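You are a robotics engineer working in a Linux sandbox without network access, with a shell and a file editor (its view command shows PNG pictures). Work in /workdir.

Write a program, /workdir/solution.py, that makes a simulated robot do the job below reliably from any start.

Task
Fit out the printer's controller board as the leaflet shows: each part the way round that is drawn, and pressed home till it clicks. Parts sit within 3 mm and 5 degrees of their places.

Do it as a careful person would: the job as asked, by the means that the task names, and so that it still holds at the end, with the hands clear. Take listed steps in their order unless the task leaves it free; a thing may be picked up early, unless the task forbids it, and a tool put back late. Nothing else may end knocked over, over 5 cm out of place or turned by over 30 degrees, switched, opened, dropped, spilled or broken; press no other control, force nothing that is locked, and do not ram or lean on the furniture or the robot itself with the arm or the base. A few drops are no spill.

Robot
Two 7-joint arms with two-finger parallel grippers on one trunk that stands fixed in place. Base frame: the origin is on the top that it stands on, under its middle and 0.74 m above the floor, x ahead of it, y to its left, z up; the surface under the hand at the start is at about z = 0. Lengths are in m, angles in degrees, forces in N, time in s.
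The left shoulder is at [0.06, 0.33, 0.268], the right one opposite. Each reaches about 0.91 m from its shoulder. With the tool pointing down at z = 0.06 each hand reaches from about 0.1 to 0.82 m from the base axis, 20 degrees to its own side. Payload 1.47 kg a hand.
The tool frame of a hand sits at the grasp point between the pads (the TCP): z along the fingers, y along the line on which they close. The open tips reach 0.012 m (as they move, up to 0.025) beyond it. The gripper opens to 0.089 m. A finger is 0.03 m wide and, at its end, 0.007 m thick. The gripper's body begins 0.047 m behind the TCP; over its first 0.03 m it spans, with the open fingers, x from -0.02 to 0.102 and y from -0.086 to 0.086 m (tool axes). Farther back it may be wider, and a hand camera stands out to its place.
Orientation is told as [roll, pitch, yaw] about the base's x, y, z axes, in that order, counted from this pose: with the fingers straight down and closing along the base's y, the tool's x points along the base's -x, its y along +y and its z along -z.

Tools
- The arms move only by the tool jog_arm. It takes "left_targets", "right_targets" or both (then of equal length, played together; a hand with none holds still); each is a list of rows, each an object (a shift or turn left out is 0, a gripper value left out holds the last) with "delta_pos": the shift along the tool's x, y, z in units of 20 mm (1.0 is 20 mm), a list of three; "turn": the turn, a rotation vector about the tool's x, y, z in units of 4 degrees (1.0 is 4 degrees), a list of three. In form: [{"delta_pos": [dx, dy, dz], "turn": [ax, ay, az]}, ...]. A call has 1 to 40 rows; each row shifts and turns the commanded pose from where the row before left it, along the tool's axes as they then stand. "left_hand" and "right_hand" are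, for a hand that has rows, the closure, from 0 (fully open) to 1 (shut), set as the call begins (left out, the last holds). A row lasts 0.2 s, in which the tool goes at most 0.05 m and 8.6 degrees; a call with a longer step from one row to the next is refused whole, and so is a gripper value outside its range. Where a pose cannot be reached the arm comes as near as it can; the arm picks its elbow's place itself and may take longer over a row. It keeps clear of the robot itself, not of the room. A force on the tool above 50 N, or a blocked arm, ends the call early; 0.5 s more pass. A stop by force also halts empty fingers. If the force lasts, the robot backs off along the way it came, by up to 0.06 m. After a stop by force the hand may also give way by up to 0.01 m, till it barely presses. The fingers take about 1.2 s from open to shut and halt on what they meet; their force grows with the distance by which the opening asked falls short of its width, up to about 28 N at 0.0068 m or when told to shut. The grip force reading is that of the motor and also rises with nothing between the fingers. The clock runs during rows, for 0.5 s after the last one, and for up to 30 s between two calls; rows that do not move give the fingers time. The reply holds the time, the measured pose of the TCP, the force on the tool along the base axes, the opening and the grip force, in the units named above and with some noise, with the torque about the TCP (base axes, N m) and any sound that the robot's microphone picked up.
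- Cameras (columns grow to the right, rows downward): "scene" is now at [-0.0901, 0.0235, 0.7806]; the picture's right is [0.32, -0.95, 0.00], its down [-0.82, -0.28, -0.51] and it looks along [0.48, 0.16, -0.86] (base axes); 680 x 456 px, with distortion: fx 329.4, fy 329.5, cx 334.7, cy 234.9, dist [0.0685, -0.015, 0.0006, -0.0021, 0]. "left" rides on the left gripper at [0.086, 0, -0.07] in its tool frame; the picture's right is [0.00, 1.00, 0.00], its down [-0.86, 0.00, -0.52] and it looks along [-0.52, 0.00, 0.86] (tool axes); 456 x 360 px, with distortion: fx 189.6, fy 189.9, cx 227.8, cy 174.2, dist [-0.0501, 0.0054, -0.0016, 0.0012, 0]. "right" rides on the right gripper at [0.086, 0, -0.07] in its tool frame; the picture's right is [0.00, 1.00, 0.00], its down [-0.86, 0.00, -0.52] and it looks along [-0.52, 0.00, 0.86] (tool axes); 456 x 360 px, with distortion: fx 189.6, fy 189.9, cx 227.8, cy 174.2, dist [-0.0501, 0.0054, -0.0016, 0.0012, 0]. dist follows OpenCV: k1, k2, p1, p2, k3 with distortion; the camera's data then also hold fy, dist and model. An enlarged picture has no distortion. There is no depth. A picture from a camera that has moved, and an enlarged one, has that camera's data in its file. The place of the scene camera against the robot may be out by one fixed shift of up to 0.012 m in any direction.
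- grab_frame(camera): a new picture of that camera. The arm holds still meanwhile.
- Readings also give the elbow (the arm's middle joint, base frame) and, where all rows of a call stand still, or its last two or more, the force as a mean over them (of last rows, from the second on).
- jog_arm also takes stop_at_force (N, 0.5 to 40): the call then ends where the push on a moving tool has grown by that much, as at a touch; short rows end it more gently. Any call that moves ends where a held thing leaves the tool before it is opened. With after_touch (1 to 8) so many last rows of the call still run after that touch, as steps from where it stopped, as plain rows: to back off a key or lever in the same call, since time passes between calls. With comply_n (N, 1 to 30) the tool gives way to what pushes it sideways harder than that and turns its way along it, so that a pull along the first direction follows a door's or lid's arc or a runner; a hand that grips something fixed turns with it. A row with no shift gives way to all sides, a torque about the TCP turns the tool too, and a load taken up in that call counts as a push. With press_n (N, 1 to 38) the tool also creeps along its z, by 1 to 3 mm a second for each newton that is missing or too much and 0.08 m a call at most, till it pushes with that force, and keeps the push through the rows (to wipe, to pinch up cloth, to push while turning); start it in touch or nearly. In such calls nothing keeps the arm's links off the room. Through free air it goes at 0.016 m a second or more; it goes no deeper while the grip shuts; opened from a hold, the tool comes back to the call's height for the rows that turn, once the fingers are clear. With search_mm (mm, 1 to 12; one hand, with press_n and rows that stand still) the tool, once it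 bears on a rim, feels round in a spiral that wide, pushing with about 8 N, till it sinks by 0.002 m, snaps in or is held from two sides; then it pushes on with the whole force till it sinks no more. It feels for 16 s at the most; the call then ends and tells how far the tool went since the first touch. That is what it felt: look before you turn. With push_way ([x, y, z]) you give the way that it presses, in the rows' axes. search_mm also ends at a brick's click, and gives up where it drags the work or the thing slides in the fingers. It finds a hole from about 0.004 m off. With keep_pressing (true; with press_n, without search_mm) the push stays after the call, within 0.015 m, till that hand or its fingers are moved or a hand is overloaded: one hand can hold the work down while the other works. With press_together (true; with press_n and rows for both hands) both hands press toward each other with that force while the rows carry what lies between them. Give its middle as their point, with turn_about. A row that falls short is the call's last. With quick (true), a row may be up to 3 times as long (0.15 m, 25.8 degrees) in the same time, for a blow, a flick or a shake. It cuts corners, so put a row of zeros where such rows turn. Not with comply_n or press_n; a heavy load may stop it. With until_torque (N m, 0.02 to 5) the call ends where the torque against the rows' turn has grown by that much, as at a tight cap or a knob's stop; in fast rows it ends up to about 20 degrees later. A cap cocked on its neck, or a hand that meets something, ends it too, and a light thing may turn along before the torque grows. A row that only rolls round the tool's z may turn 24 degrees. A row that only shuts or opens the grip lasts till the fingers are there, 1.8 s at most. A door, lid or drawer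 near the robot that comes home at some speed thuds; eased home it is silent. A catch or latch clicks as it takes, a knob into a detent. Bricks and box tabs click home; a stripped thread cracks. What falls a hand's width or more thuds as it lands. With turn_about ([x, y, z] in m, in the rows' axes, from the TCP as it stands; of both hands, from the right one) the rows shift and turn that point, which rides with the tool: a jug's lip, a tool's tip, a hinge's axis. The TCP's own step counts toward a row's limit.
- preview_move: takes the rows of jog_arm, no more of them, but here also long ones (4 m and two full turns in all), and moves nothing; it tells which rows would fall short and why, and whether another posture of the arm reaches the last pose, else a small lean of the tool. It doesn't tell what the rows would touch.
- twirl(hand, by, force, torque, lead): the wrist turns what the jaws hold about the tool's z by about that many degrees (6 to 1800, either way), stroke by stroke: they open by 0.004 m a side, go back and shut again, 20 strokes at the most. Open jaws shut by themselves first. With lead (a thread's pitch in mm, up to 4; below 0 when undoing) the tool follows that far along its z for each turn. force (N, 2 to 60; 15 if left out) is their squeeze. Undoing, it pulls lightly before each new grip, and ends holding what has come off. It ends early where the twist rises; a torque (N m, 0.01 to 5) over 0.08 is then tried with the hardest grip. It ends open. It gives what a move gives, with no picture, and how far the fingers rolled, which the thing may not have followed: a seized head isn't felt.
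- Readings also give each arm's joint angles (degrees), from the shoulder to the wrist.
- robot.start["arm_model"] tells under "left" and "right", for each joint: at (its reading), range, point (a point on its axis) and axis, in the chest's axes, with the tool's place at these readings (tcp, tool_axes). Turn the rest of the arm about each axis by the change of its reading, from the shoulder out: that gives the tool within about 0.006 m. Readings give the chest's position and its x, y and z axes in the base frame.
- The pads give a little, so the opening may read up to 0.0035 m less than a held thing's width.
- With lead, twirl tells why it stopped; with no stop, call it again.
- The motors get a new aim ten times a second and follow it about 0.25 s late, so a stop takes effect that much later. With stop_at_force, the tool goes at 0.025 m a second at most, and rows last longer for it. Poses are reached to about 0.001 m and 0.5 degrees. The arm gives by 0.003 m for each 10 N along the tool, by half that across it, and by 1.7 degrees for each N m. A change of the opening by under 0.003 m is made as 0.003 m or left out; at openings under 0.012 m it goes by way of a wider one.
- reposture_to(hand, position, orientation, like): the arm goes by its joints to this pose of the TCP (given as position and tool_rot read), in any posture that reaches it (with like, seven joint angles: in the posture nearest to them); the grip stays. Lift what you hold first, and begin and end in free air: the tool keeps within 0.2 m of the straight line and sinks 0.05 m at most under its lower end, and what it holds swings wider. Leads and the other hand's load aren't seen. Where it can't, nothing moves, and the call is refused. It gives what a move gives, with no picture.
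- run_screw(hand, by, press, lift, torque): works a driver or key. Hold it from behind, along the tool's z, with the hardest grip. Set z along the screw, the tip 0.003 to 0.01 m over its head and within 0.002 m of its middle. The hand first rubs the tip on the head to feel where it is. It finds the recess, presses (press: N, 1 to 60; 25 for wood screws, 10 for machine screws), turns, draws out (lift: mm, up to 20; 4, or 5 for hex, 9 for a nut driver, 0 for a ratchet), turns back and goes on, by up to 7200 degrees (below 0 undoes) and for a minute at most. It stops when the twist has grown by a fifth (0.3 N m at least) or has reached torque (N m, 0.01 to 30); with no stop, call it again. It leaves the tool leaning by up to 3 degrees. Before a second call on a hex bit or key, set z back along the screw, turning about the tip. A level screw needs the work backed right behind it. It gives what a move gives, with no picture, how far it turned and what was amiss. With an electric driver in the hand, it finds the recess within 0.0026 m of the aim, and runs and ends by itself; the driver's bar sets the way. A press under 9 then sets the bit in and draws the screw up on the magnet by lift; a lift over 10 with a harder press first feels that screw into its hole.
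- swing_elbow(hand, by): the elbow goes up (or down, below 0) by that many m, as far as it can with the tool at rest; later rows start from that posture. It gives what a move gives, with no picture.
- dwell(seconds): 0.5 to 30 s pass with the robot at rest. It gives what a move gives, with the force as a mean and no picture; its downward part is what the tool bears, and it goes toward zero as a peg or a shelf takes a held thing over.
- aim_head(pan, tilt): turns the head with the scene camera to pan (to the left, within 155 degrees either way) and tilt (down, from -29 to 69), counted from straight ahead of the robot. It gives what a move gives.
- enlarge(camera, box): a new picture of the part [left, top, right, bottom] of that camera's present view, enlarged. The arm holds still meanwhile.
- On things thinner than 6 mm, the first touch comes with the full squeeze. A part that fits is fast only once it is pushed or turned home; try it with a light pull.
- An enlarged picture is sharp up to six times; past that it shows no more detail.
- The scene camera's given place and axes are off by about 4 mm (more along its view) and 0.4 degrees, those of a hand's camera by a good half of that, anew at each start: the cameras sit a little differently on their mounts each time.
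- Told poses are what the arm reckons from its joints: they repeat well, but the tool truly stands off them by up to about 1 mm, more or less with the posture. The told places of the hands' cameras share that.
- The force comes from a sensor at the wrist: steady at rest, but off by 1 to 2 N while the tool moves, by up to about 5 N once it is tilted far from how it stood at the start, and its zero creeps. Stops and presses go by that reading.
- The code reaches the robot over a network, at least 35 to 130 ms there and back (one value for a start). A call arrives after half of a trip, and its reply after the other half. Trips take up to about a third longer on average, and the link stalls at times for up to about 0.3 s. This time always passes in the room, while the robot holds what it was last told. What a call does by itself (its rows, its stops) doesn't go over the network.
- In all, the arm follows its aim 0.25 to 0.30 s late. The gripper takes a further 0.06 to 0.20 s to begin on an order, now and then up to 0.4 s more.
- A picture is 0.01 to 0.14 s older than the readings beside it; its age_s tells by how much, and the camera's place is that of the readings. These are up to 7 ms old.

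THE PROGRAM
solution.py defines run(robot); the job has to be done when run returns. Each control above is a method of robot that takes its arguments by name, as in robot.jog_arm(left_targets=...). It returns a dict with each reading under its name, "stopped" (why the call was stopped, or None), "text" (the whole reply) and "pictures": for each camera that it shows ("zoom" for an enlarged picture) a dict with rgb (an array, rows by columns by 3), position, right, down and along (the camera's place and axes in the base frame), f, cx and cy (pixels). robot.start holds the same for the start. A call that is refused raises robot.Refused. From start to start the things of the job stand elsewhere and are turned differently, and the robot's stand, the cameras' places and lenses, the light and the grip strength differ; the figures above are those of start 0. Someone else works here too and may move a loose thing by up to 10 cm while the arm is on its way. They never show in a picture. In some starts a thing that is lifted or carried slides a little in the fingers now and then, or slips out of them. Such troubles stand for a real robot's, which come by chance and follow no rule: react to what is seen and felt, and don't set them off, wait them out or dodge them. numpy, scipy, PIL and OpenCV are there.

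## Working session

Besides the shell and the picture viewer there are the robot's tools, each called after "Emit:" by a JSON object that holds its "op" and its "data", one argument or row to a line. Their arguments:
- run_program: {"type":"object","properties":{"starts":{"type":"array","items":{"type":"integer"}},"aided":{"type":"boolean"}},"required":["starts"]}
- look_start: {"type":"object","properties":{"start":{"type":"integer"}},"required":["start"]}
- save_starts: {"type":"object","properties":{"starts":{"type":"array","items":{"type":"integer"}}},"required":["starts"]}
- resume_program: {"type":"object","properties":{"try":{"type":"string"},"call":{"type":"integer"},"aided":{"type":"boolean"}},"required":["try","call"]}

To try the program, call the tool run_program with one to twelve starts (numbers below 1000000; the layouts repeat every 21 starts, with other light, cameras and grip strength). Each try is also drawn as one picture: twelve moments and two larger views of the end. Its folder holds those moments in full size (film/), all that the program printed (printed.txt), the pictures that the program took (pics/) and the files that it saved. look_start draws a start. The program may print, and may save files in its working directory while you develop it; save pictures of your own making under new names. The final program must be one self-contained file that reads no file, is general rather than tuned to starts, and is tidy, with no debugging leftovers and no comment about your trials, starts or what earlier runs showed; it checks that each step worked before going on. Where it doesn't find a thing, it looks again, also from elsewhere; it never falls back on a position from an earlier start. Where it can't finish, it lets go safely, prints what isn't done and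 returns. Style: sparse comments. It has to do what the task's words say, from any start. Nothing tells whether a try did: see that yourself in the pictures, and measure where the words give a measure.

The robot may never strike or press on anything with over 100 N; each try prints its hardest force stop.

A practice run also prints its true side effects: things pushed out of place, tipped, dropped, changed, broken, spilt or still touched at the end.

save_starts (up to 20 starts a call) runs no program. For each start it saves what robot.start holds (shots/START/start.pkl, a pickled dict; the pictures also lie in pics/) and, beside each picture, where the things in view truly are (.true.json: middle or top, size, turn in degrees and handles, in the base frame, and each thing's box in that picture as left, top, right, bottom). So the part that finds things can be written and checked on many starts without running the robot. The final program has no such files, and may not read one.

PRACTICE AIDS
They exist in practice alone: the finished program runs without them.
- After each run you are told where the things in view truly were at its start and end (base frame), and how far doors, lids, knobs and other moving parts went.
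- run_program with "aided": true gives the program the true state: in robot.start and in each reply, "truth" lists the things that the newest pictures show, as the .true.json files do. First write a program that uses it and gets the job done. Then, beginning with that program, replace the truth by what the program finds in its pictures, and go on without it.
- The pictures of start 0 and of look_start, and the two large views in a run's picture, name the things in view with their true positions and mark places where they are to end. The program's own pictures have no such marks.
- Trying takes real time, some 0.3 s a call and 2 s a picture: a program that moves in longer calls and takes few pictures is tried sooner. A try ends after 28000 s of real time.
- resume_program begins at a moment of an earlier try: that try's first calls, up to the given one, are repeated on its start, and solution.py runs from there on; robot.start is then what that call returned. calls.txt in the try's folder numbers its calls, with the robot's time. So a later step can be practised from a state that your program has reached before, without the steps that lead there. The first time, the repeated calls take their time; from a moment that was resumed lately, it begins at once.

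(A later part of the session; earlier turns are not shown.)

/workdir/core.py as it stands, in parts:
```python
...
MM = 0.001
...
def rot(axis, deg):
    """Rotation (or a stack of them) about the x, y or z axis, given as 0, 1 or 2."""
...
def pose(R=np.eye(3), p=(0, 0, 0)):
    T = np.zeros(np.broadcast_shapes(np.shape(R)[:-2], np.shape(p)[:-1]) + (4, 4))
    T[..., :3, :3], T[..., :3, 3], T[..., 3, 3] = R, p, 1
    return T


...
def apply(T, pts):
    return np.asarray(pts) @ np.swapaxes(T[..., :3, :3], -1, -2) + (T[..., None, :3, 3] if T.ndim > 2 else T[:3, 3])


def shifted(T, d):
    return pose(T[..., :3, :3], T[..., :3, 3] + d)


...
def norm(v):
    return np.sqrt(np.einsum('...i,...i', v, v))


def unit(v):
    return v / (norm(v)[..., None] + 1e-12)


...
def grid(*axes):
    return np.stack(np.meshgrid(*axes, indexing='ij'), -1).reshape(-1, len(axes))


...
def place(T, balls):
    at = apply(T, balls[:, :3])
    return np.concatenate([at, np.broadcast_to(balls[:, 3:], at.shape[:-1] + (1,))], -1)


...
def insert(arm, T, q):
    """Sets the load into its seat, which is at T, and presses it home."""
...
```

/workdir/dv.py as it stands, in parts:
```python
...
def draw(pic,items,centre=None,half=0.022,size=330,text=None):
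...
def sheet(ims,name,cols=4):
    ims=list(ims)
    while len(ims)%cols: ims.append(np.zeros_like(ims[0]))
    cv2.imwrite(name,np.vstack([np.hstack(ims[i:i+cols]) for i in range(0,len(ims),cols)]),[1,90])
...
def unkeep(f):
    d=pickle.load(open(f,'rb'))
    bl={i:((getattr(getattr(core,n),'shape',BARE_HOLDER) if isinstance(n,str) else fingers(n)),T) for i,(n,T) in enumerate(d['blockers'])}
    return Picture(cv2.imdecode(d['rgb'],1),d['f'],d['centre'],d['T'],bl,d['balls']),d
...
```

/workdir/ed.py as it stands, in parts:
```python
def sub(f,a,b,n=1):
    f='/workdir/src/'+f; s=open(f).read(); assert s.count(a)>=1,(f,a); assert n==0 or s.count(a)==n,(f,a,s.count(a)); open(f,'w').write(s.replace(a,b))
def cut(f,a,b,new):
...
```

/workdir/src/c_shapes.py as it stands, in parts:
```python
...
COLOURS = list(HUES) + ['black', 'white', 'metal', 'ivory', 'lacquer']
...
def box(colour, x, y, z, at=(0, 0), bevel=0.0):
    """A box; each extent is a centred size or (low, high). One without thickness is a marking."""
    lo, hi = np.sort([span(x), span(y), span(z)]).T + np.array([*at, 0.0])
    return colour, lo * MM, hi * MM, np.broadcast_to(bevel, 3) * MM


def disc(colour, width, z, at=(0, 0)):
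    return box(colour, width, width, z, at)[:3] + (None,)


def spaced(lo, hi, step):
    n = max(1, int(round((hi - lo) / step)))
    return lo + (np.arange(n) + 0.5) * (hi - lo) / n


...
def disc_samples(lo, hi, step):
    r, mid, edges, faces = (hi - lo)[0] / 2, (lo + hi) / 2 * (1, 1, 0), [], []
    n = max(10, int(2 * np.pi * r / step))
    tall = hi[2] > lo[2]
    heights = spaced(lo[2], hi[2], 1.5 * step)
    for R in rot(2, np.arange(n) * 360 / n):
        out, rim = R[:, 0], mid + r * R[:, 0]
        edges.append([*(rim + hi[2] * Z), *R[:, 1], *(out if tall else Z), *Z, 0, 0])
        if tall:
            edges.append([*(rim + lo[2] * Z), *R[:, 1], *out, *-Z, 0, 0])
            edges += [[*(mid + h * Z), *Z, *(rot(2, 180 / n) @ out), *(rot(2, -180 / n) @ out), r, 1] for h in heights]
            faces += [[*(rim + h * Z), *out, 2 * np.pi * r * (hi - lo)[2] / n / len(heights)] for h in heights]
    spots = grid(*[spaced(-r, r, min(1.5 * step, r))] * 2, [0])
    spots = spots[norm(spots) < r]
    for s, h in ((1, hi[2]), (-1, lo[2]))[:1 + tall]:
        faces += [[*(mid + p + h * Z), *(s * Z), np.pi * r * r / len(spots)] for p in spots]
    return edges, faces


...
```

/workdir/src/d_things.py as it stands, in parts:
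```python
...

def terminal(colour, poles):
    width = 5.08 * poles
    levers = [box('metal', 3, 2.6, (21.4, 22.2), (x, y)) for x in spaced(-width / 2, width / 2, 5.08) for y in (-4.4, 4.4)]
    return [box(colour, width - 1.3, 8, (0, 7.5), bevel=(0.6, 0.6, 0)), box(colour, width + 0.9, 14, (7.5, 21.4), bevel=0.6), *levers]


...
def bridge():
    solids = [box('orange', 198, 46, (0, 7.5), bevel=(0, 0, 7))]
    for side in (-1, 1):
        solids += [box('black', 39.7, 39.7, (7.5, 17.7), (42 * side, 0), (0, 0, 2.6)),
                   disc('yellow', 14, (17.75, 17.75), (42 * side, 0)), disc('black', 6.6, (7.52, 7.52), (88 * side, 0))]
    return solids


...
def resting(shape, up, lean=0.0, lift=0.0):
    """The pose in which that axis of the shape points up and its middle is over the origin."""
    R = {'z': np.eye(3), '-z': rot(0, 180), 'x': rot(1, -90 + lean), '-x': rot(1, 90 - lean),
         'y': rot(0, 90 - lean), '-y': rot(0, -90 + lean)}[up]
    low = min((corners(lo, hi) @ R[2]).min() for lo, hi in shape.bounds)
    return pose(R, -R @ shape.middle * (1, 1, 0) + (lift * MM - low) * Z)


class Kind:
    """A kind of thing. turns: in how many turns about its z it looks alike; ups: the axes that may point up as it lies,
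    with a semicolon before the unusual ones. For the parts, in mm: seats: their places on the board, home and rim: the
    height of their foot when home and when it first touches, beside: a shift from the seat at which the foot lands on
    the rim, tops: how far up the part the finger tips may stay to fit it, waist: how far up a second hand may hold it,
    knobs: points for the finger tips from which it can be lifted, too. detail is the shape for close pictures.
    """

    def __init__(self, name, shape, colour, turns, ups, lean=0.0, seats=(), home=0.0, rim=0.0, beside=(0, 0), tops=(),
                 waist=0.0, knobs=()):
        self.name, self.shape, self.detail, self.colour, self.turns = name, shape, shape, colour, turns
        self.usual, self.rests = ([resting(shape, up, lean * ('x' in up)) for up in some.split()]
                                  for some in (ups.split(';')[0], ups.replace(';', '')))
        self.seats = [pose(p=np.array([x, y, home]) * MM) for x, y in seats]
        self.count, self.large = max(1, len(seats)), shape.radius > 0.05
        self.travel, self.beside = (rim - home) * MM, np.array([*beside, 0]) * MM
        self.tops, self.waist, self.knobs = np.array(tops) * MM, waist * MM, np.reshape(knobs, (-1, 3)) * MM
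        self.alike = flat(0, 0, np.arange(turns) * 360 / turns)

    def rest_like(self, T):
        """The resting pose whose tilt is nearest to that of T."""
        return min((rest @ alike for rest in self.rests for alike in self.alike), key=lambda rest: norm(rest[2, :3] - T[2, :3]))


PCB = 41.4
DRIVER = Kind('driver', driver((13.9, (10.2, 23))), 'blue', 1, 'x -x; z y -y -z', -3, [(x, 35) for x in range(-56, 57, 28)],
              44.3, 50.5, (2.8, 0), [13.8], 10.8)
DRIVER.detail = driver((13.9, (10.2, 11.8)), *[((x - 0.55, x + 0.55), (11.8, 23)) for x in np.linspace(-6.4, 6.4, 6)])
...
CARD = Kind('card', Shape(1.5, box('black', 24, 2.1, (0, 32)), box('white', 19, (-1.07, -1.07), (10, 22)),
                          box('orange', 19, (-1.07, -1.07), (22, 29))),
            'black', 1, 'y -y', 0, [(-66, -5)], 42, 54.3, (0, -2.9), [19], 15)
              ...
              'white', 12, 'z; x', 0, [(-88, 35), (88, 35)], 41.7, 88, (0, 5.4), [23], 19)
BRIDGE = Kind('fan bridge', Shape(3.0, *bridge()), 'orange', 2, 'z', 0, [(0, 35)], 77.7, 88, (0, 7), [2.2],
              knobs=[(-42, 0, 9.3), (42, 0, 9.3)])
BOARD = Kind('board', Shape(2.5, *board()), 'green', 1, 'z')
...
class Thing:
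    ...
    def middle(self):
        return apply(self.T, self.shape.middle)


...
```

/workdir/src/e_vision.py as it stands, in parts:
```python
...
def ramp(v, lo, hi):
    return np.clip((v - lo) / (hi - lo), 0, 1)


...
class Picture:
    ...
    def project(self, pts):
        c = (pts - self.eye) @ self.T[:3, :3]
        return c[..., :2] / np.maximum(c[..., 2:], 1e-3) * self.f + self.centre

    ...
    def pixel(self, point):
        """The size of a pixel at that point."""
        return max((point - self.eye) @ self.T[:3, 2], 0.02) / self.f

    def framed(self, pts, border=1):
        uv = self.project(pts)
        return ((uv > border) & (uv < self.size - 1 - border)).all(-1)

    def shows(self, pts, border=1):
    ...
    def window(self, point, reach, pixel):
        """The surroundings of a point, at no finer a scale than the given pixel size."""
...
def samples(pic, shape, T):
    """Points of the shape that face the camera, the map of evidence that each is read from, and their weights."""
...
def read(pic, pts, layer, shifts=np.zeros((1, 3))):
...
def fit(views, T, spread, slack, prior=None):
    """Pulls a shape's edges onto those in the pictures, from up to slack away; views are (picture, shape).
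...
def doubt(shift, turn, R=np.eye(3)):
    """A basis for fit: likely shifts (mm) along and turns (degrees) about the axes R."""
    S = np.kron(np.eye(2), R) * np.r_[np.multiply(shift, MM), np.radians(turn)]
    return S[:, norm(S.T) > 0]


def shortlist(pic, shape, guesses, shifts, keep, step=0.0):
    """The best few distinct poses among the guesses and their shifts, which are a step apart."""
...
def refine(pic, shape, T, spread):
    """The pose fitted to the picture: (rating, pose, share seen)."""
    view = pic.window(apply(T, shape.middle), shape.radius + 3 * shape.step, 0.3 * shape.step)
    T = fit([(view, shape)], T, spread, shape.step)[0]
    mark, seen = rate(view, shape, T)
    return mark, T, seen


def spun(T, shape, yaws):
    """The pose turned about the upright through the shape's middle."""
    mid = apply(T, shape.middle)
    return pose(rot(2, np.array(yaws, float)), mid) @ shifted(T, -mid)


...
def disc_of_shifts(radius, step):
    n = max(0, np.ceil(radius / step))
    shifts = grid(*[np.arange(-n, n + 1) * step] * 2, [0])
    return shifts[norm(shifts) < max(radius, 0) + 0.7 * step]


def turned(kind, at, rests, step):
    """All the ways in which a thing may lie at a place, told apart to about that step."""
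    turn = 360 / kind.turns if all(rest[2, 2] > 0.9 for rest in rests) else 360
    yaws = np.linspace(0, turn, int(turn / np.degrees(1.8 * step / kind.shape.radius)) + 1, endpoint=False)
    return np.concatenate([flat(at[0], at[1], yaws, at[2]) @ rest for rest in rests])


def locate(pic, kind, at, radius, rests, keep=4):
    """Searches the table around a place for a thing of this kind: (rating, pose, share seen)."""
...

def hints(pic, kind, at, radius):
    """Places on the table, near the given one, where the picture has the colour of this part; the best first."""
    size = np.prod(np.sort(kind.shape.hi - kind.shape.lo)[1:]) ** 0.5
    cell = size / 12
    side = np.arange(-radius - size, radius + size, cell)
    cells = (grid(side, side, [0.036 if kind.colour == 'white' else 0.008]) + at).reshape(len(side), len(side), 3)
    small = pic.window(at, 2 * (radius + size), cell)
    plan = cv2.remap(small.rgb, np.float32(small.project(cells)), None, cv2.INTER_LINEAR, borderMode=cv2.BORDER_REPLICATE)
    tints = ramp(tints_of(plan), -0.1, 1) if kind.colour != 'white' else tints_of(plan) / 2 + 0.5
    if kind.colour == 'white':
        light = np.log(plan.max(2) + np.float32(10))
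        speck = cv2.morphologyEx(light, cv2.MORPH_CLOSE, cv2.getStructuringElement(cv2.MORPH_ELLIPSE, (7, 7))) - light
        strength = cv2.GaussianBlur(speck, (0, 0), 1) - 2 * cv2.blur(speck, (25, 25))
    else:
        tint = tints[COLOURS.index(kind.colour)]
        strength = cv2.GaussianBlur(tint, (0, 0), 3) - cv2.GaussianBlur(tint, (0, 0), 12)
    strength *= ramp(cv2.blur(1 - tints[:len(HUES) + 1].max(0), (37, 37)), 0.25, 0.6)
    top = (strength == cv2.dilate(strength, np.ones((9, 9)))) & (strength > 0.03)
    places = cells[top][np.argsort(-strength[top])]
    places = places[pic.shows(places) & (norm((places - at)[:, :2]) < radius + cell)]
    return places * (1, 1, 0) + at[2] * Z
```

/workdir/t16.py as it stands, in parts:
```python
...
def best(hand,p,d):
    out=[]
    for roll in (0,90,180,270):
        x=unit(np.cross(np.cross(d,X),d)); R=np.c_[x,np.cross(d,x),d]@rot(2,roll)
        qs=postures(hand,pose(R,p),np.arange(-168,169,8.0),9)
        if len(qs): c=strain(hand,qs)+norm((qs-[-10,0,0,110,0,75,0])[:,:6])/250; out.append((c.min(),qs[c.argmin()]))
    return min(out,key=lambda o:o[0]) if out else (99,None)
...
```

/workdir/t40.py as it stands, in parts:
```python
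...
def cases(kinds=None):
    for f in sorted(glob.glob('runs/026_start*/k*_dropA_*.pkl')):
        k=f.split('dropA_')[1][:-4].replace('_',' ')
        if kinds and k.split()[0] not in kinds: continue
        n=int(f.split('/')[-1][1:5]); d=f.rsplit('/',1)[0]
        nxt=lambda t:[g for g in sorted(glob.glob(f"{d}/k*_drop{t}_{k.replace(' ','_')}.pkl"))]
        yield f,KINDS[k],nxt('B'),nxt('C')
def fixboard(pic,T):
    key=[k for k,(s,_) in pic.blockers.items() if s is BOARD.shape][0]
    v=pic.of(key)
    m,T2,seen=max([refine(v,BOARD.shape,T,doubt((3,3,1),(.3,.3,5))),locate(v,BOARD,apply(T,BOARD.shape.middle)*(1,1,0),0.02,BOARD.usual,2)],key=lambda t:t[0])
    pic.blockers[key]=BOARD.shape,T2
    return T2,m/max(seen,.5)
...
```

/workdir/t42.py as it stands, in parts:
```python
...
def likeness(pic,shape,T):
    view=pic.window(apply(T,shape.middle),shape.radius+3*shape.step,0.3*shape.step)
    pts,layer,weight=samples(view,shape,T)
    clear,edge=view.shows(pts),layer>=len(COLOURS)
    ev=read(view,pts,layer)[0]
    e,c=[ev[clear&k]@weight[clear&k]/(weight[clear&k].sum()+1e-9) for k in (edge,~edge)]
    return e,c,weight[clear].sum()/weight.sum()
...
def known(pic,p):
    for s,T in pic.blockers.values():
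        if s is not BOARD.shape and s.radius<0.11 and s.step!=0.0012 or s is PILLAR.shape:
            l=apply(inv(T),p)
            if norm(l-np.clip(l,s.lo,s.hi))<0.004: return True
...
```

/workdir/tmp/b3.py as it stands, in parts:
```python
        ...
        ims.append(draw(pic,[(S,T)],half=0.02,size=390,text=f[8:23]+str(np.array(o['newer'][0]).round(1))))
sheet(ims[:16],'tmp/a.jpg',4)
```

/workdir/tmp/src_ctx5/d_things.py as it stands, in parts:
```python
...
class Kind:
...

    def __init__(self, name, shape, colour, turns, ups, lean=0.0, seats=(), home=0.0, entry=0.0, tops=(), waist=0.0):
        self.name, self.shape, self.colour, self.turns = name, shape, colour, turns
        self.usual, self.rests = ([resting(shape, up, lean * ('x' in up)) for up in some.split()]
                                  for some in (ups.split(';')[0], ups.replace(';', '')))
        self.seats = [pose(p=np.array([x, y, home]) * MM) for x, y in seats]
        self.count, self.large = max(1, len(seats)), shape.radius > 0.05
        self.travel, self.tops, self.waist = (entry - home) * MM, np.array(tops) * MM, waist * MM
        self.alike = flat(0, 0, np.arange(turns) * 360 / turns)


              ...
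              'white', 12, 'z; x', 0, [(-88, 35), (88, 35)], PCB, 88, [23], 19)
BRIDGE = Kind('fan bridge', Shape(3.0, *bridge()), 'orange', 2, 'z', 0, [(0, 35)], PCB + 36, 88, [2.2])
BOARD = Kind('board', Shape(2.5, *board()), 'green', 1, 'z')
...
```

```bash
cat /tmp/bash_jobs.1000/9f49c62e8e70/stdout | sed 's/ terminal//; s/rank //; s/decoy/|/; s/[][(),'"'"']//g'
```

```text
0 card z1 True 16 0.12 0.49 -0.16 1.0 | 0.35 0.35 0.91 1.0 15s
1 card z54 True 49 0.00 -0.03 0.08 0.68 | 0.20 0.4 0.88 0.24 10s
10 card z43 True 0 0.46 0.47 0.65 0.94 | 0.24 0.5 0.93 0.24 15s
13 card z1 True 1 0.21 0.21 0.79 1.0 | 0.22 0.43 0.86 0.25 16s
15 card z1 True 0 0.34 0.34 0.74 1.0 | 0.22 0.41 0.79 0.28 10s
17 card z43 False 0 0.44 0.44 0.74 0.98 | 0.23 0.48 0.98 0.22 15s
2 card z1 True 0 0.24 0.25 0.54 1.0 | 0.17 0.38 1.0 0.21 9s
4 card z43 True 0 0.31 0.37 0.56 0.78 | 0.22 0.44 0.82 0.25 11s
5 card z54 True 39 0.00 0.0 0.52 0.72 | 0.20 0.44 1.0 0.21 11s
8 card z1 True 0 0.25 0.25 0.71 1.0 | 0.18 0.43 0.94 0.18 10s
0 driver z12 True 0 0.18 0.2 0.49 1.0 | 0.02 0.48 0.0 0.01 28s
1 driver z53 True 0 0.18 0.19 0.71 1.0 | 0.00 0.26 -0.53 0.81 27s
10 driver z50 True 0 0.22 0.25 0.98 0.8 | 0.21 0.25 0.68 0.75 34s
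13 driver z50 True 0 0.33 0.33 0.95 0.97 | 0.01 0.03 0.03 1.0 29s
15 driver z50 False 3 0.02 0.03 0.27 0.64 | 0.07 0.21 -0.07 0.98 24s
17 driver z8 True 1 0.03 0.06 0.13 1.0 | 0.04 0.05 0.33 1.0 25s
2 driver z52 True 0 0.24 0.25 0.56 0.95 | 0.04 0.2 0.0 0.2 24s
3 driver z50 True 0 0.27 0.28 0.7 0.93 | 0.15 0.17 0.52 0.98 25s
4 driver z52 True 0 0.22 0.22 0.79 0.99 | 0.09 0.09 0.62 1.0 30s
5 driver z50 True 0 0.16 0.17 0.59 0.89 | 0.16 0.24 0.51 0.51 28s
7 driver z8 False   | 0.16 0.25 0.24 0.96 34s
8 driver z50 True 0 0.27 0.27 0.94 0.99 | 0.13 0.14 0.5 1.0 37s
0 fuse z2 True 0 0.32 0.38 0.44 1.0 | 0.09 0.44 0.16 0.14 10s
10 fuse z44 True 0 0.37 0.38 0.8 0.95 | 0.22 0.49 0.6 0.21 11s
13 fuse z45 True 0 0.25 0.25 0.77 0.97 | 0.11 0.36 0.21 0.26 14s
15 fuse z44 True 0 0.39 0.39 0.74 1.0 | 0.11 0.32 0.38 0.21 11s
2 fuse z44 True 0 0.42 0.42 0.82 0.99 | 0.12 0.42 0.33 0.16 10s
3 fuse z45 True 0 0.18 0.34 0.18 0.86 | 0.09 0.37 0.03 0.31 11s
4 fuse z44 True 0 0.32 0.33 0.88 0.95 | 0.14 0.34 0.3 0.33 10s
5 fuse z2 True 0 0.31 0.31 0.75 1.0 | 0.14 0.48 0.27 0.2 12s
7 fuse z44 True 0 0.34 0.34 0.73 1.0 | 0.18 0.2 0.53 1.0 9s
8 fuse z2 True 0 0.28 0.28 0.83 1.0 | 0.11 0.12 0.56 0.93 10s
0 narrow z8 True 0 0.36 0.36 0.94 1.0 | 0.11 0.11 0.96 1.0 17s
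1 narrow z49 True 0 0.43 0.43 0.98 1.0 | 0.12 0.12 0.94 0.99 20s
10 narrow z53 False 0 0.20 0.24 0.7 0.71 | 0.14 0.42 0.47 0.14 23s
13 narrow z50 True 0 0.34 0.35 0.91 0.95 | 0.08 0.08 0.94 0.99 18s
15 narrow z7 True 0 0.33 0.33 0.94 1.0 | 0.16 0.17 0.95 0.98 15s
17 narrow z7 True 0 0.42 0.42 0.94 1.0 | 0.06 0.11 0.2 0.96 21s
2 narrow z49 True 0 0.44 0.44 0.98 1.0 | 0.08 0.19 0.6 0.17 15s
3 narrow z7 False   | 0.17 0.52 0.67 0.11 21s
4 narrow z49 True 0 0.35 0.35 0.95 1.0 | 0.11 0.33 0.6 0.11 14s
5 narrow z8 True 0 0.38 0.38 0.94 1.0 | 0.23 0.23 0.91 1.0 20s
7 narrow z54 True 1 0.13 0.13 0.87 1.0 | 0.13 0.13 0.91 1.0 13s
8 narrow z53 True 0 0.21 0.21 0.97 0.98 | 0.11 0.11 0.74 0.97 15s
0 pillar z67 True 2 0.22 0.26 0.49 0.88 | 0.23 0.48 0.35 0.39 11s
1 pillar z58 True 3 0.16 0.42 0.02 0.77 | 0.22 0.44 0.34 0.48 11s
10 pillar z49 True 2 0.21 0.4 0.14 0.92 | 0.25 0.29 0.6 0.77 14s
13 pillar z49 True 1 0.23 0.28 0.41 1.0 | 0.24 0.4 0.56 0.37 11s
15 pillar z49 True 3 0.19 0.24 0.41 0.92 | 0.26 0.3 0.6 0.78 12s
17 pillar z54 True 0 0.33 0.38 0.5 0.89 | 0.18 0.26 0.35 0.84 11s
2 pillar z58 True 4 0.16 0.41 0.02 0.86 | 0.18 0.38 0.18 0.67 13s
3 pillar z7 True   | 0.20 0.51 0.33 0.3 14s
4 pillar z60 True 0 0.39 0.56 0.32 0.91 | 0.18 0.47 0.37 0.27 12s
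5 pillar z58 True 10 0.12 0.32 0.01 0.81 | 0.24 0.29 0.59 0.7 11s
8 pillar z49 True 0 0.21 0.42 0.1 1.0 | 0.18 0.25 0.5 0.7 15s
0 radio z50 True 0 0.28 0.28 0.67 1.0 | 0.06 0.45 0.0 0.13 22s
1 radio z60 True 1 0.07 0.07 0.78 0.93 | 0.12 0.12 0.56 1.0 25s
10 radio z50 True 0 0.20 0.2 0.68 1.0 | 0.01 0.57 0.0 0.0 27s
13 radio z9 True 22 0.00 0.07 -0.4 0.97 | 0.03 0.21 0.36 0.03 25s
15 radio z51 True 2 0.02 0.14 -0.27 1.0 | 0.07 0.4 0.35 0.06 22s
17 radio z56 True 5 0.01 0.02 0.08 1.0 | 0.03 0.19 -0.22 1.0 27s
2 radio z52 True 0 0.15 0.18 0.42 1.0 | 0.03 0.2 -0.12 0.32 25s
3 radio z51 True 6 0.00 0.01 -0.12 0.98 | 0.03 0.29 -0.19 0.27 28s
4 radio z50 True 0 0.20 0.2 0.82 1.0 | 0.02 0.11 -0.25 0.88 24s
5 radio z9 True 8 0.00 0.07 -0.37 1.0 | 0.04 0.12 0.07 0.49 24s
7 radio z53 True 0 0.18 0.18 0.62 0.96 | 0.02 0.49 0.0 0.01 25s
8 radio z53 True   | 0.07 0.14 0.06 0.98 23s
0 relay z8 True 0 0.40 0.44 0.92 0.82 | 0.13 0.5 0.39 0.1 25s
1 relay z54 True 0 0.45 0.47 0.92 0.93 | 0.12 0.45 0.51 0.09 19s
10 relay z56 True 0 0.19 0.19 0.87 0.92 | 0.09 0.34 0.42 0.11 19s
13 relay z54 True 0 0.40 0.4 0.81 0.97 | 0.13 0.31 0.52 0.2 20s
15 relay z54 True 0 0.33 0.36 0.84 0.86 | 0.11 0.31 0.6 0.13 18s
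17 relay z50 True 0 0.49 0.49 0.91 1.0 | 0.35 0.35 0.9 1.0 19s
2 relay z55 True 0 0.51 0.51 0.98 1.0 | 0.11 0.28 0.6 0.17 23s
3 relay z58 True 0 0.34 0.35 0.9 0.93 | 0.12 0.39 0.46 0.14 25s
4 relay z55 True 0 0.33 0.33 0.94 0.99 | 0.07 0.23 0.46 0.12 20s
5 relay z54 True 0 0.38 0.38 0.69 0.99 | 0.23 0.23 0.75 0.97 21s
7 relay z54 True 0 0.37 0.38 0.65 0.96 | 0.10 0.31 0.53 0.13 24s
8 relay z56 True 0 0.26 0.28 0.91 0.87 | 0.14 0.33 0.6 0.17 22s
0 wide z62 True 0 0.23 0.24 1.0 0.9 | 0.11 0.24 0.05 1.0 20s
1 wide z7 True 0 0.36 0.36 0.92 1.0 | 0.14 0.45 0.48 0.13 21s
10 wide z53 True 0 0.10 0.1 0.79 0.91 | 0.08 0.37 -0.03 0.33 29s
13 wide z11 True 0 0.26 0.26 0.83 1.0 | 0.07 0.57 0.0 0.1 18s
15 wide z49 True 0 0.19 0.2 0.74 0.97 | 0.05 0.11 0.44 0.33 20s
17 wide z7 True 0 0.29 0.29 0.84 1.0 | 0.09 0.12 0.38 0.98 17s
2 wide z7 True 0 0.33 0.33 0.97 1.0 | 0.19 0.29 0.28 0.91 22s
3 wide z49 True 0 0.37 0.37 0.96 0.97 | 0.08 0.09 0.51 0.97 26s
4 wide z49 True 0 0.41 0.41 0.98 1.0 | 0.07 0.09 0.46 0.96 18s
5 wide z58 True 0 0.42 0.42 0.97 1.0 | 0.16 0.48 0.39 0.18 19s
7 wide z52 True 0 0.16 0.16 0.68 1.0 | 0.13 0.16 0.38 0.99 18s
8 wide z7 True 3 0.05 0.08 0.28 0.86 | 0.17 0.2 0.42 1.0 24s
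```

```bash
cd /workdir && cat > tmp/m1.py <<'E'
import sys; sys.path.insert(0,'/workdir'); sys.argv=sys.argv[:1]
from t42 import *
def rect(pic,T,ax,ay,n,xs,ys,k=12):
    g=grid(np.arange(*ys,1/k),np.arange(*xs,1/k))
    P=(g[:,1:]*ax+g[:,:1]*ay+n)*MM
    uv=np.float32(pic.project(apply(T,P))).reshape(len(np.arange(*ys,1/k)),-1,2)
    im=cv2.remap(np.ascontiguousarray(pic.rgb[...,::-1]),uv,None,cv2.INTER_CUBIC)
    for x in range(xs[0],xs[1]):
        if x%5==0: cv2.line(im,((x-xs[0])*k,0),((x-xs[0])*k,8),(0,0,255),1); cv2.putText(im,str(x),((x-xs[0])*k,20),0,0.35,(0,0,255)) if k>8 or x%20==0 else 0
    for y in range(ys[0],ys[1]):
        if y%5==0: cv2.line(im,(0,(y-ys[0])*k),(8,(y-ys[0])*k),(0,0,255),1); cv2.putText(im,str(y),(10,(y-ys[0])*k),0,0.35,(0,0,255))
    return im
ims=[]
for s in (0,10,17):
    pic,d=unkeep(glob.glob(f'runs/026_start{s}/k*dropC_card.pkl')[0]); c=d['c']
    pic.blockers={}
    m,T,_=locate(pic,CARD,c-0.001*Z,0.008,CARD.rests[:1])
    T=fit([(pic,CARD.shape)],T,doubt((2,2,.5),(2,2,5)),0.001)[0]
    ims.append(rect(pic,T,X,Z,1.05*Y,(-16,16),(-4,36)))
pic,d=unkeep('runs/025_start0/k0351_search.pkl'); pic.blockers={}
m,T,_=locate(pic,BRIDGE,np.array([.273,.341,.052]),0.02,[resting(BRIDGE.shape,'-z')])
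for i in range(3): T=fit([(pic,BRIDGE.shape)],T,doubt((5,5,5),(8,8,5)),0.003)[0]
b=rect(pic,T,X,Y,0*Z,(-115,115),(-30,30),5)
a=np.hstack(ims); cv2.imwrite('tmp/a.jpg',np.vstack([a[:,:1150],b]))
E
OMP_NUM_THREADS=1 python tmp/m1.py
```

```text
(no output)
```

View /workdir/tmp/a.jpg

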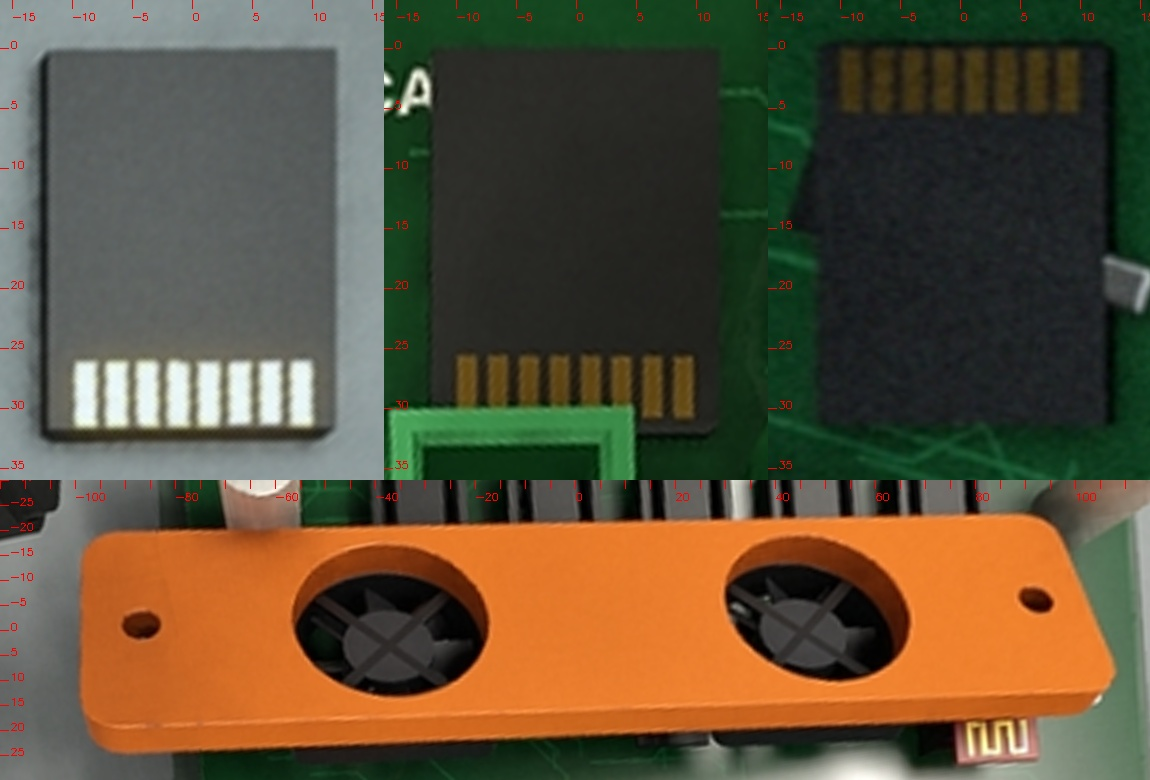

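```bash
cd /workdir && python - <<'E'
from ed import *
# shapes
sub('c_shapes.py',"""    tall = hi[2] > lo[2]
""","""    tall, up = hi[2] > lo[2], np.sign(hi[2])
""")
sub('c_shapes.py',"*(out if tall else Z), *Z, 0, 0])","*(out if tall else up * Z), *(up * Z), 0, 0])")
sub('c_shapes.py',"((1, hi[2]), (-1, lo[2]))","((up, hi[2]), (-1, lo[2]))")
sub('d_things.py',"""                   disc('yellow', 14, (17.75, 17.75), (42 * side, 0)), disc('black', 6.6, (7.52, 7.52), (88 * side, 0))]
""","""                   disc('yellow', 14, (17.75, 17.75), (42 * side, 0)), disc('black', 37.5, (-0.02, -0.02), (42 * side, 0)),
                   *[disc('black', 6.6, (z, z), (88 * side, 0)) for z in (-0.02, 7.52)]]
""")
sub('d_things.py',"""                          box('orange', 19, (-1.07, -1.07), (22, 29))),""","""                          box('orange', 19, (-1.07, -1.07), (22, 29)),
                          *[box('gold', 1.7, (1.07, 1.07), (0.7, 6), (x, 0)) for x in spaced(-10.2, 10.2, 2.55)]),""")
sub('d_things.py',"""    the rim, tops: how far up the part the finger tips may stay to fit it, waist: how far up a second hand may hold it,
    knobs: points for the finger tips from which it can be lifted, too. detail is the shape for close pictures.
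""","""    the rim, tops: how far up the part the finger tips may stay to fit it, waist: how far up a second hand may hold it.
    detail is the shape for close pictures.
""")
sub('d_things.py',"""                 waist=0.0, knobs=()):""","""                 waist=0.0):""")
sub('d_things.py',"""        self.tops, self.waist, self.knobs = np.array(tops) * MM, waist * MM, np.reshape(knobs, (-1, 3)) * MM
""","""        self.tops, self.waist = np.array(tops) * MM, waist * MM
""")
sub('d_things.py',"""        self.seats = [pose(p""","""        sides = [resting(shape, up) for up in ('z', 'x', 'y', '-z', '-x', '-y')[:{1: 6, 2: 4}.get(turns, 2)]]
        self.sides = [side for side in sides if apply(side, shape.middle)[2] < 0.03]
        self.seats = [pose(p""")
sub('d_things.py',""", [2.2],
              knobs=[(-42, 0, 9.3), (42, 0, 9.3)])""",", [2.2])")
sub('d_things.py',"""PCB = 41.4
""","""PCB = 41.4
DECK = PCB * MM
""")
# vision
sub('e_vision.py',"""def spun(T, shape, yaws):
    \"\"\"The pose turned about the upright through the shape's middle.\"\"\"
    mid = apply(T, shape.middle)
    return pose(rot(2, np.array(yaws, float)), mid) @ shifted(T, -mid)
""","""def likeness(pic, kind, T):
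    \"\"\"How well the picture bears out both the outline and the colours of a part at T: about 0.3 if it is there, else near 0.\"\"\"
    view = pic.window(apply(T, kind.shape.middle), kind.shape.radius + 3 * kind.shape.step, 0.3 * kind.shape.step)
    pts, layer, weight = samples(view, kind.shape, T)
    clear, edge, marks = weight * view.shows(pts), layer >= len(COLOURS), read(view, pts, layer)[0]
    edges, colours, chief = (marks[some] @ clear[some] / (clear[some].sum() + 1e-9)
                             for some in (edge, ~edge, layer == COLOURS.index(kind.colour)))
    return max(edges, 0) * ramp(colours + chief, -0.8, 1.2) * ramp(clear.sum() / weight.sum(), 0.2, 0.8)


def swung(T, shape, turns):
    \"\"\"The pose turned about the shape's middle by rotation vectors (degrees).\"\"\"
    mid = apply(T, shape.middle)
    return pose(Rotation.from_rotvec(turns, degrees=True).as_matrix(), mid) @ shifted(T, -mid)


def spun(T, shape, yaws):
    return swung(T, shape, np.outer(yaws, Z))
""")
sub('e_vision.py',"""def hints(pic""","""def comb(pic, kind, at, half, keep):
    \"\"\"The likeliest poses of a part that lies on any of its sides in a square around a place.\"\"\"
    step = max(kind.shape.rough.step, min(0.0022, half / 10))
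    shifts = grid(*[spaced(-half, half, step)] * 2, [0])
    return shortlist(pic, kind.shape.rough, turned(kind, at, kind.sides, 1.3 * step), shifts, keep, step)


def tumble(pic, shape, starts):
    \"\"\"Tips, turns and shifts rough poses, ever more finely, to where they match the picture best.\"\"\"
    for form, by in ((shape.rough, 22), (shape.rough, 13), (shape.rough, 7), (shape, 3))[:3 + (shape.rough is not shape)]:
        step, range_ = max(form.step, 0.0016), norm(apply(starts[0], shape.middle) - pic.eye)
        nearer = np.arange(-1, 2) * step * range_ / shape.radius if shape.rough is not shape else [0]
        shifts = grid(*[np.arange(-3, 4) * 0.7 * step] * 2, nearer) @ pic.T[:3, :3].T
        guesses = np.concatenate([swung(T, shape, by * grid(*[(0, -1, 1)] * 3)) for T in starts])
        starts = shortlist(pic, form, guesses, shifts, len(starts), step)
    return [refine(pic, shape, T, doubt((3, 3, 3), (8, 8, 8)))[1] for T in starts]


def hints(pic""")
E
python build.py; cat > t43.py <<'E'
from t42 import cases,fixboard,known
from dv import *
import sys
def suspects(pic,kind,board,at):
    half=0.15 if kind.large else 0.05
    tiles=[*disc_of_shifts(0.3-half,2*half)+at,*apply(board,grid((-0.07,0,0.07),(-0.03,0.03),[DECK]) if not kind.large else [(0,0,0.055)])]
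    found=[T for p in tiles if pic.framed(p,-half/pic.pixel(p)) for T in comb(pic,kind,p,half,2)]
    found=[refine(pic,kind.shape.rough,T,doubt((3,3,.5),(10,10,10))) for T in found if not known(pic,apply(T,kind.shape.middle))]
    found.sort(key=lambda f:-likeness(pic,kind,f[1])-0.1*f[0]*f[2])
    out=[tumble(pic,kind.shape,[f[1]])[0] for f in found[:10]]
    return sorted(((likeness(pic,kind,T),T) for T in out),key=lambda t:-t[0]),[f[1] for f in found]
if __name__=='__main__':
  ims=[]
  for f,kind,B,C in cases(sys.argv[1:]):
    pic,d=unkeep(f); c=unkeep(B[0])[1]['c'] if B else d['at']
    t=time.time(); board,bm=fixboard(pic,d['board'])
    s,raw=suspects(pic,kind,board,d['at']*(1,1,0))
    pickle.dump((board,s),open(f'tmp/sus_{f.split("/")[1][9:]}_{kind.name.split()[0]}.pkl','wb'))
    ray=unit(c-pic.eye); near=lambda T:norm(np.cross(apply(T,kind.shape.middle)-c,ray))<0.008
    hit=[i for i,(m,T) in enumerate(s) if near(T)]
    print(f.split('/')[1][9:],kind.name.split()[0],'z%.0f'%(c[2]*1000),'' if pic.shows(c[None],10)[0] else 'HID','raw',[i for i,T in enumerate(raw) if near(T)][:1],'rank',hit[:1],*['%.2f'%s[i][0] for i in hit[:1]],'|',*['%.2f'%m for i,(m,T) in enumerate(s) if i not in hit][:2],'%.0fs'%(time.time()-t),flush=True)
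    if kind.large: ims.append(draw(pic,[(kind.shape,s[0][1])],None,0.13,400,f.split('/')[1][9:]+' %.2f'%s[0][0]))
  if ims: sheet(ims,'tmp/b.jpg',4)
E
(OMP_NUM_THREADS=1 python t43.py narrow card pillar fuse wide > tmp/o1.txt 2>&1 & OMP_NUM_THREADS=1 python t43.py driver radio fan > tmp/o2.txt 2>&1; wait); sort -k2,2 tmp/o1.txt tmp/o2.txt | paste - - | column -t -s$'\t'
```

```text
Still running in the background as job /tmp/bash_jobs.1000/0aa3a11317f6 (pid 10576).
```

```bash
cd /workdir; sort -k2,2 tmp/o1.txt tmp/o2.txt | paste - - 
```

```text
0 card z1  raw [16] rank [] | 0.26 0.25 38s	1 card z54  raw [] rank [] | 0.19 0.15 41s
10 card z43  raw [0] rank [0] 0.43 | 0.18 0.18 30s	13 card z1  raw [0] rank [0] 0.27 | 0.19 0.18 36s
15 card z1  raw [0] rank [0] 0.34 | 0.12 0.12 36s	17 card z43 HID raw [0] rank [0] 0.32 | 0.21 0.13 33s
2 card z1  raw [0] rank [0] 0.25 | 0.21 0.11 31s	4 card z43  raw [0] rank [0] 0.28 | 0.15 0.14 34s
5 card z54  raw [] rank [] | 0.21 0.20 28s	8 card z1  raw [0] rank [0] 0.25 | 0.11 0.09 35s
0 driver z12  raw [0] rank [0] 0.06 | 0.00 0.00 42s	1 driver z53  raw [0] rank [0] 0.25 | 0.17 0.14 36s
10 driver z50  raw [0] rank [2] 0.22 | 0.22 0.22 41s	13 driver z50  raw [0] rank [0] 0.34 | 0.00 0.00 34s
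15 driver z50 HID raw [4] rank [] | 0.08 0.06 33s	17 driver z8  raw [1] rank [1] 0.12 | 0.14 0.11 39s
2 driver z52  raw [0] rank [0] 0.40 | 0.01 0.00 37s	3 driver z50  raw [0] rank [0] 0.34 | 0.15 0.15 35s
4 driver z52  raw [0] rank [0] 0.27 | 0.10 0.05 34s	5 driver z50  raw [0] rank [0] 0.29 | 0.19 0.11 37s
7 driver z8 HID raw [] rank [] | 0.25 0.21 34s	8 driver z50  raw [0] rank [0] 0.27 | 0.21 0.19 35s
0 fan z144  raw [] rank [] | 0.20 0.20 9s	1 fan z153  raw [] rank [3] 0.10 | 0.35 0.34 11s
10 fan z127  raw [] rank [] | 0.44 0.44 9s	13 fan z159 HID raw [] rank [] | 0.45 0.45 9s
15 fan z127  raw [] rank [] | 0.42 0.42 8s	17 fan z152 HID raw [] rank [] | 0.10 0.10 11s
2 fan z153  raw [] rank [] | 0.18 0.18 10s	4 fan z115  raw [] rank [] | 0.22 0.22 10s
5 fan z157  raw [] rank [] | 0.48 0.48 10s	7 fan z111  raw [] rank [] | 0.45 0.45 10s
8 fan z156 HID raw [] rank [] | 0.19 0.19 10s	0 fuse z2  raw [0] rank [0] 0.33 | 0.01 0.00 16s
10 fuse z44  raw [0] rank [0] 0.41 | 0.16 0.13 14s	13 fuse z45  raw [0] rank [0] 0.26 | 0.18 0.17 16s
15 fuse z44  raw [0] rank [0] 0.42 | 0.11 0.08 14s	17 fuse z138  raw [] rank [] | 0.38 0.19 15s
2 fuse z44  raw [0] rank [0] 0.48 | 0.00 0.00 16s	3 fuse z45  raw [0] rank [0] 0.28 | 0.12 0.11 19s
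4 fuse z44  raw [0] rank [0] 0.37 | 0.07 0.07 13s	5 fuse z2  raw [0] rank [0] 0.24 | 0.18 0.18 19s
7 fuse z44  raw [0] rank [0] 0.36 | 0.29 0.25 15s	8 fuse z2  raw [0] rank [0] 0.30 | 0.20 0.15 19s
0 narrow z8  raw [0] rank [0] 0.36 | 0.12 0.04 23s	1 narrow z49  raw [0] rank [0] 0.46 | 0.08 0.05 23s
10 narrow z53 HID raw [3] rank [3] 0.17 | 0.28 0.25 17s	13 narrow z50  raw [0] rank [0] 0.26 | 0.15 0.02 20s
15 narrow z7  raw [0] rank [0] 0.34 | 0.14 0.10 21s	17 narrow z7  raw [0] rank [0] 0.43 | 0.13 0.11 22s
2 narrow z49  raw [0] rank [0] 0.40 | 0.05 0.04 15s	3 narrow z7 HID raw [] rank [] | 0.23 0.22 20s
4 narrow z49  raw [0] rank [0] 0.30 | 0.13 0.12 17s	5 narrow z8  raw [0] rank [0] 0.38 | 0.17 0.15 22s
7 narrow z54  raw [2] rank [1] 0.15 | 0.16 0.09 19s	8 narrow z53  raw [1] rank [0] 0.36 | 0.12 0.07 20s
0 pillar z67  raw [0] rank [0] 0.41 | 0.16 0.08 18s	1 pillar z58  raw [0] rank [2] 0.14 | 0.20 0.19 18s
10 pillar z49  raw [3] rank [9] 0.00 | 0.14 0.14 11s	13 pillar z49  raw [0] rank [0] 0.30 | 0.28 0.17 16s
15 pillar z49  raw [2] rank [4] 0.23 | 0.33 0.30 17s	17 pillar z54  raw [0] rank [0] 0.32 | 0.14 0.12 17s
2 pillar z58  raw [1] rank [0] 0.17 | 0.15 0.12 19s	3 pillar z7  raw [] rank [] | 0.11 0.11 22s
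4 pillar z60  raw [0] rank [0] 0.53 | 0.30 0.28 14s	5 pillar z58  raw [10] rank [] | 0.20 0.20 18s
8 pillar z49  raw [0] rank [1] 0.19 | 0.20 0.07 17s	0 radio z50  raw [0] rank [0] 0.10 | 0.03 0.00 35s
1 radio z60  raw [1] rank [0] 0.07 | 0.00 0.00 36s	10 radio z50  raw [0] rank [0] 0.17 | 0.00 0.00 41s
13 radio z9  raw [50] rank [] | 0.00 0.00 31s	15 radio z51  raw [0] rank [0] 0.00 | 0.00 0.00 37s
17 radio z56  raw [4] rank [0] 0.04 | 0.00 0.00 38s	2 radio z52  raw [0] rank [0] 0.16 | 0.00 0.00 35s
3 radio z51  raw [44] rank [] | 0.00 0.00 35s	4 radio z50  raw [0] rank [0] 0.22 | 0.00 0.00 35s
5 radio z9  raw [0] rank [0] 0.00 | 0.00 0.00 37s	7 radio z53  raw [0] rank [0] 0.18 | 0.00 0.00 33s
8 radio z53  raw [0] rank [1] 0.03 | 0.07 0.00 36s	0 wide z62  raw [0] rank [0] 0.24 | 0.12 0.12 28s
1 wide z7  raw [0] rank [0] 0.35 | 0.21 0.11 33s	10 wide z53  raw [0] rank [1] 0.20 | 0.21 0.19 30s
13 wide z11  raw [0] rank [0] 0.28 | 0.11 0.10 25s	15 wide z49  raw [0] rank [0] 0.26 | 0.25 0.04 25s
17 wide z7  raw [0] rank [0] 0.29 | 0.18 0.16 22s	2 wide z7  raw [0] rank [0] 0.32 | 0.23 0.23 22s
3 wide z49  raw [0] rank [0] 0.37 | 0.19 0.15 24s	4 wide z49  raw [0] rank [0] 0.38 | 0.22 0.21 33s
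5 wide z58  raw [0] rank [0] 0.33 | 0.12 0.11 22s	7 wide z52  raw [0] rank [0] 0.39 | 0.22 0.21 21s
8 wide z7  raw [1] rank [1] 0.18 | 0.22 0.17 26s	
```

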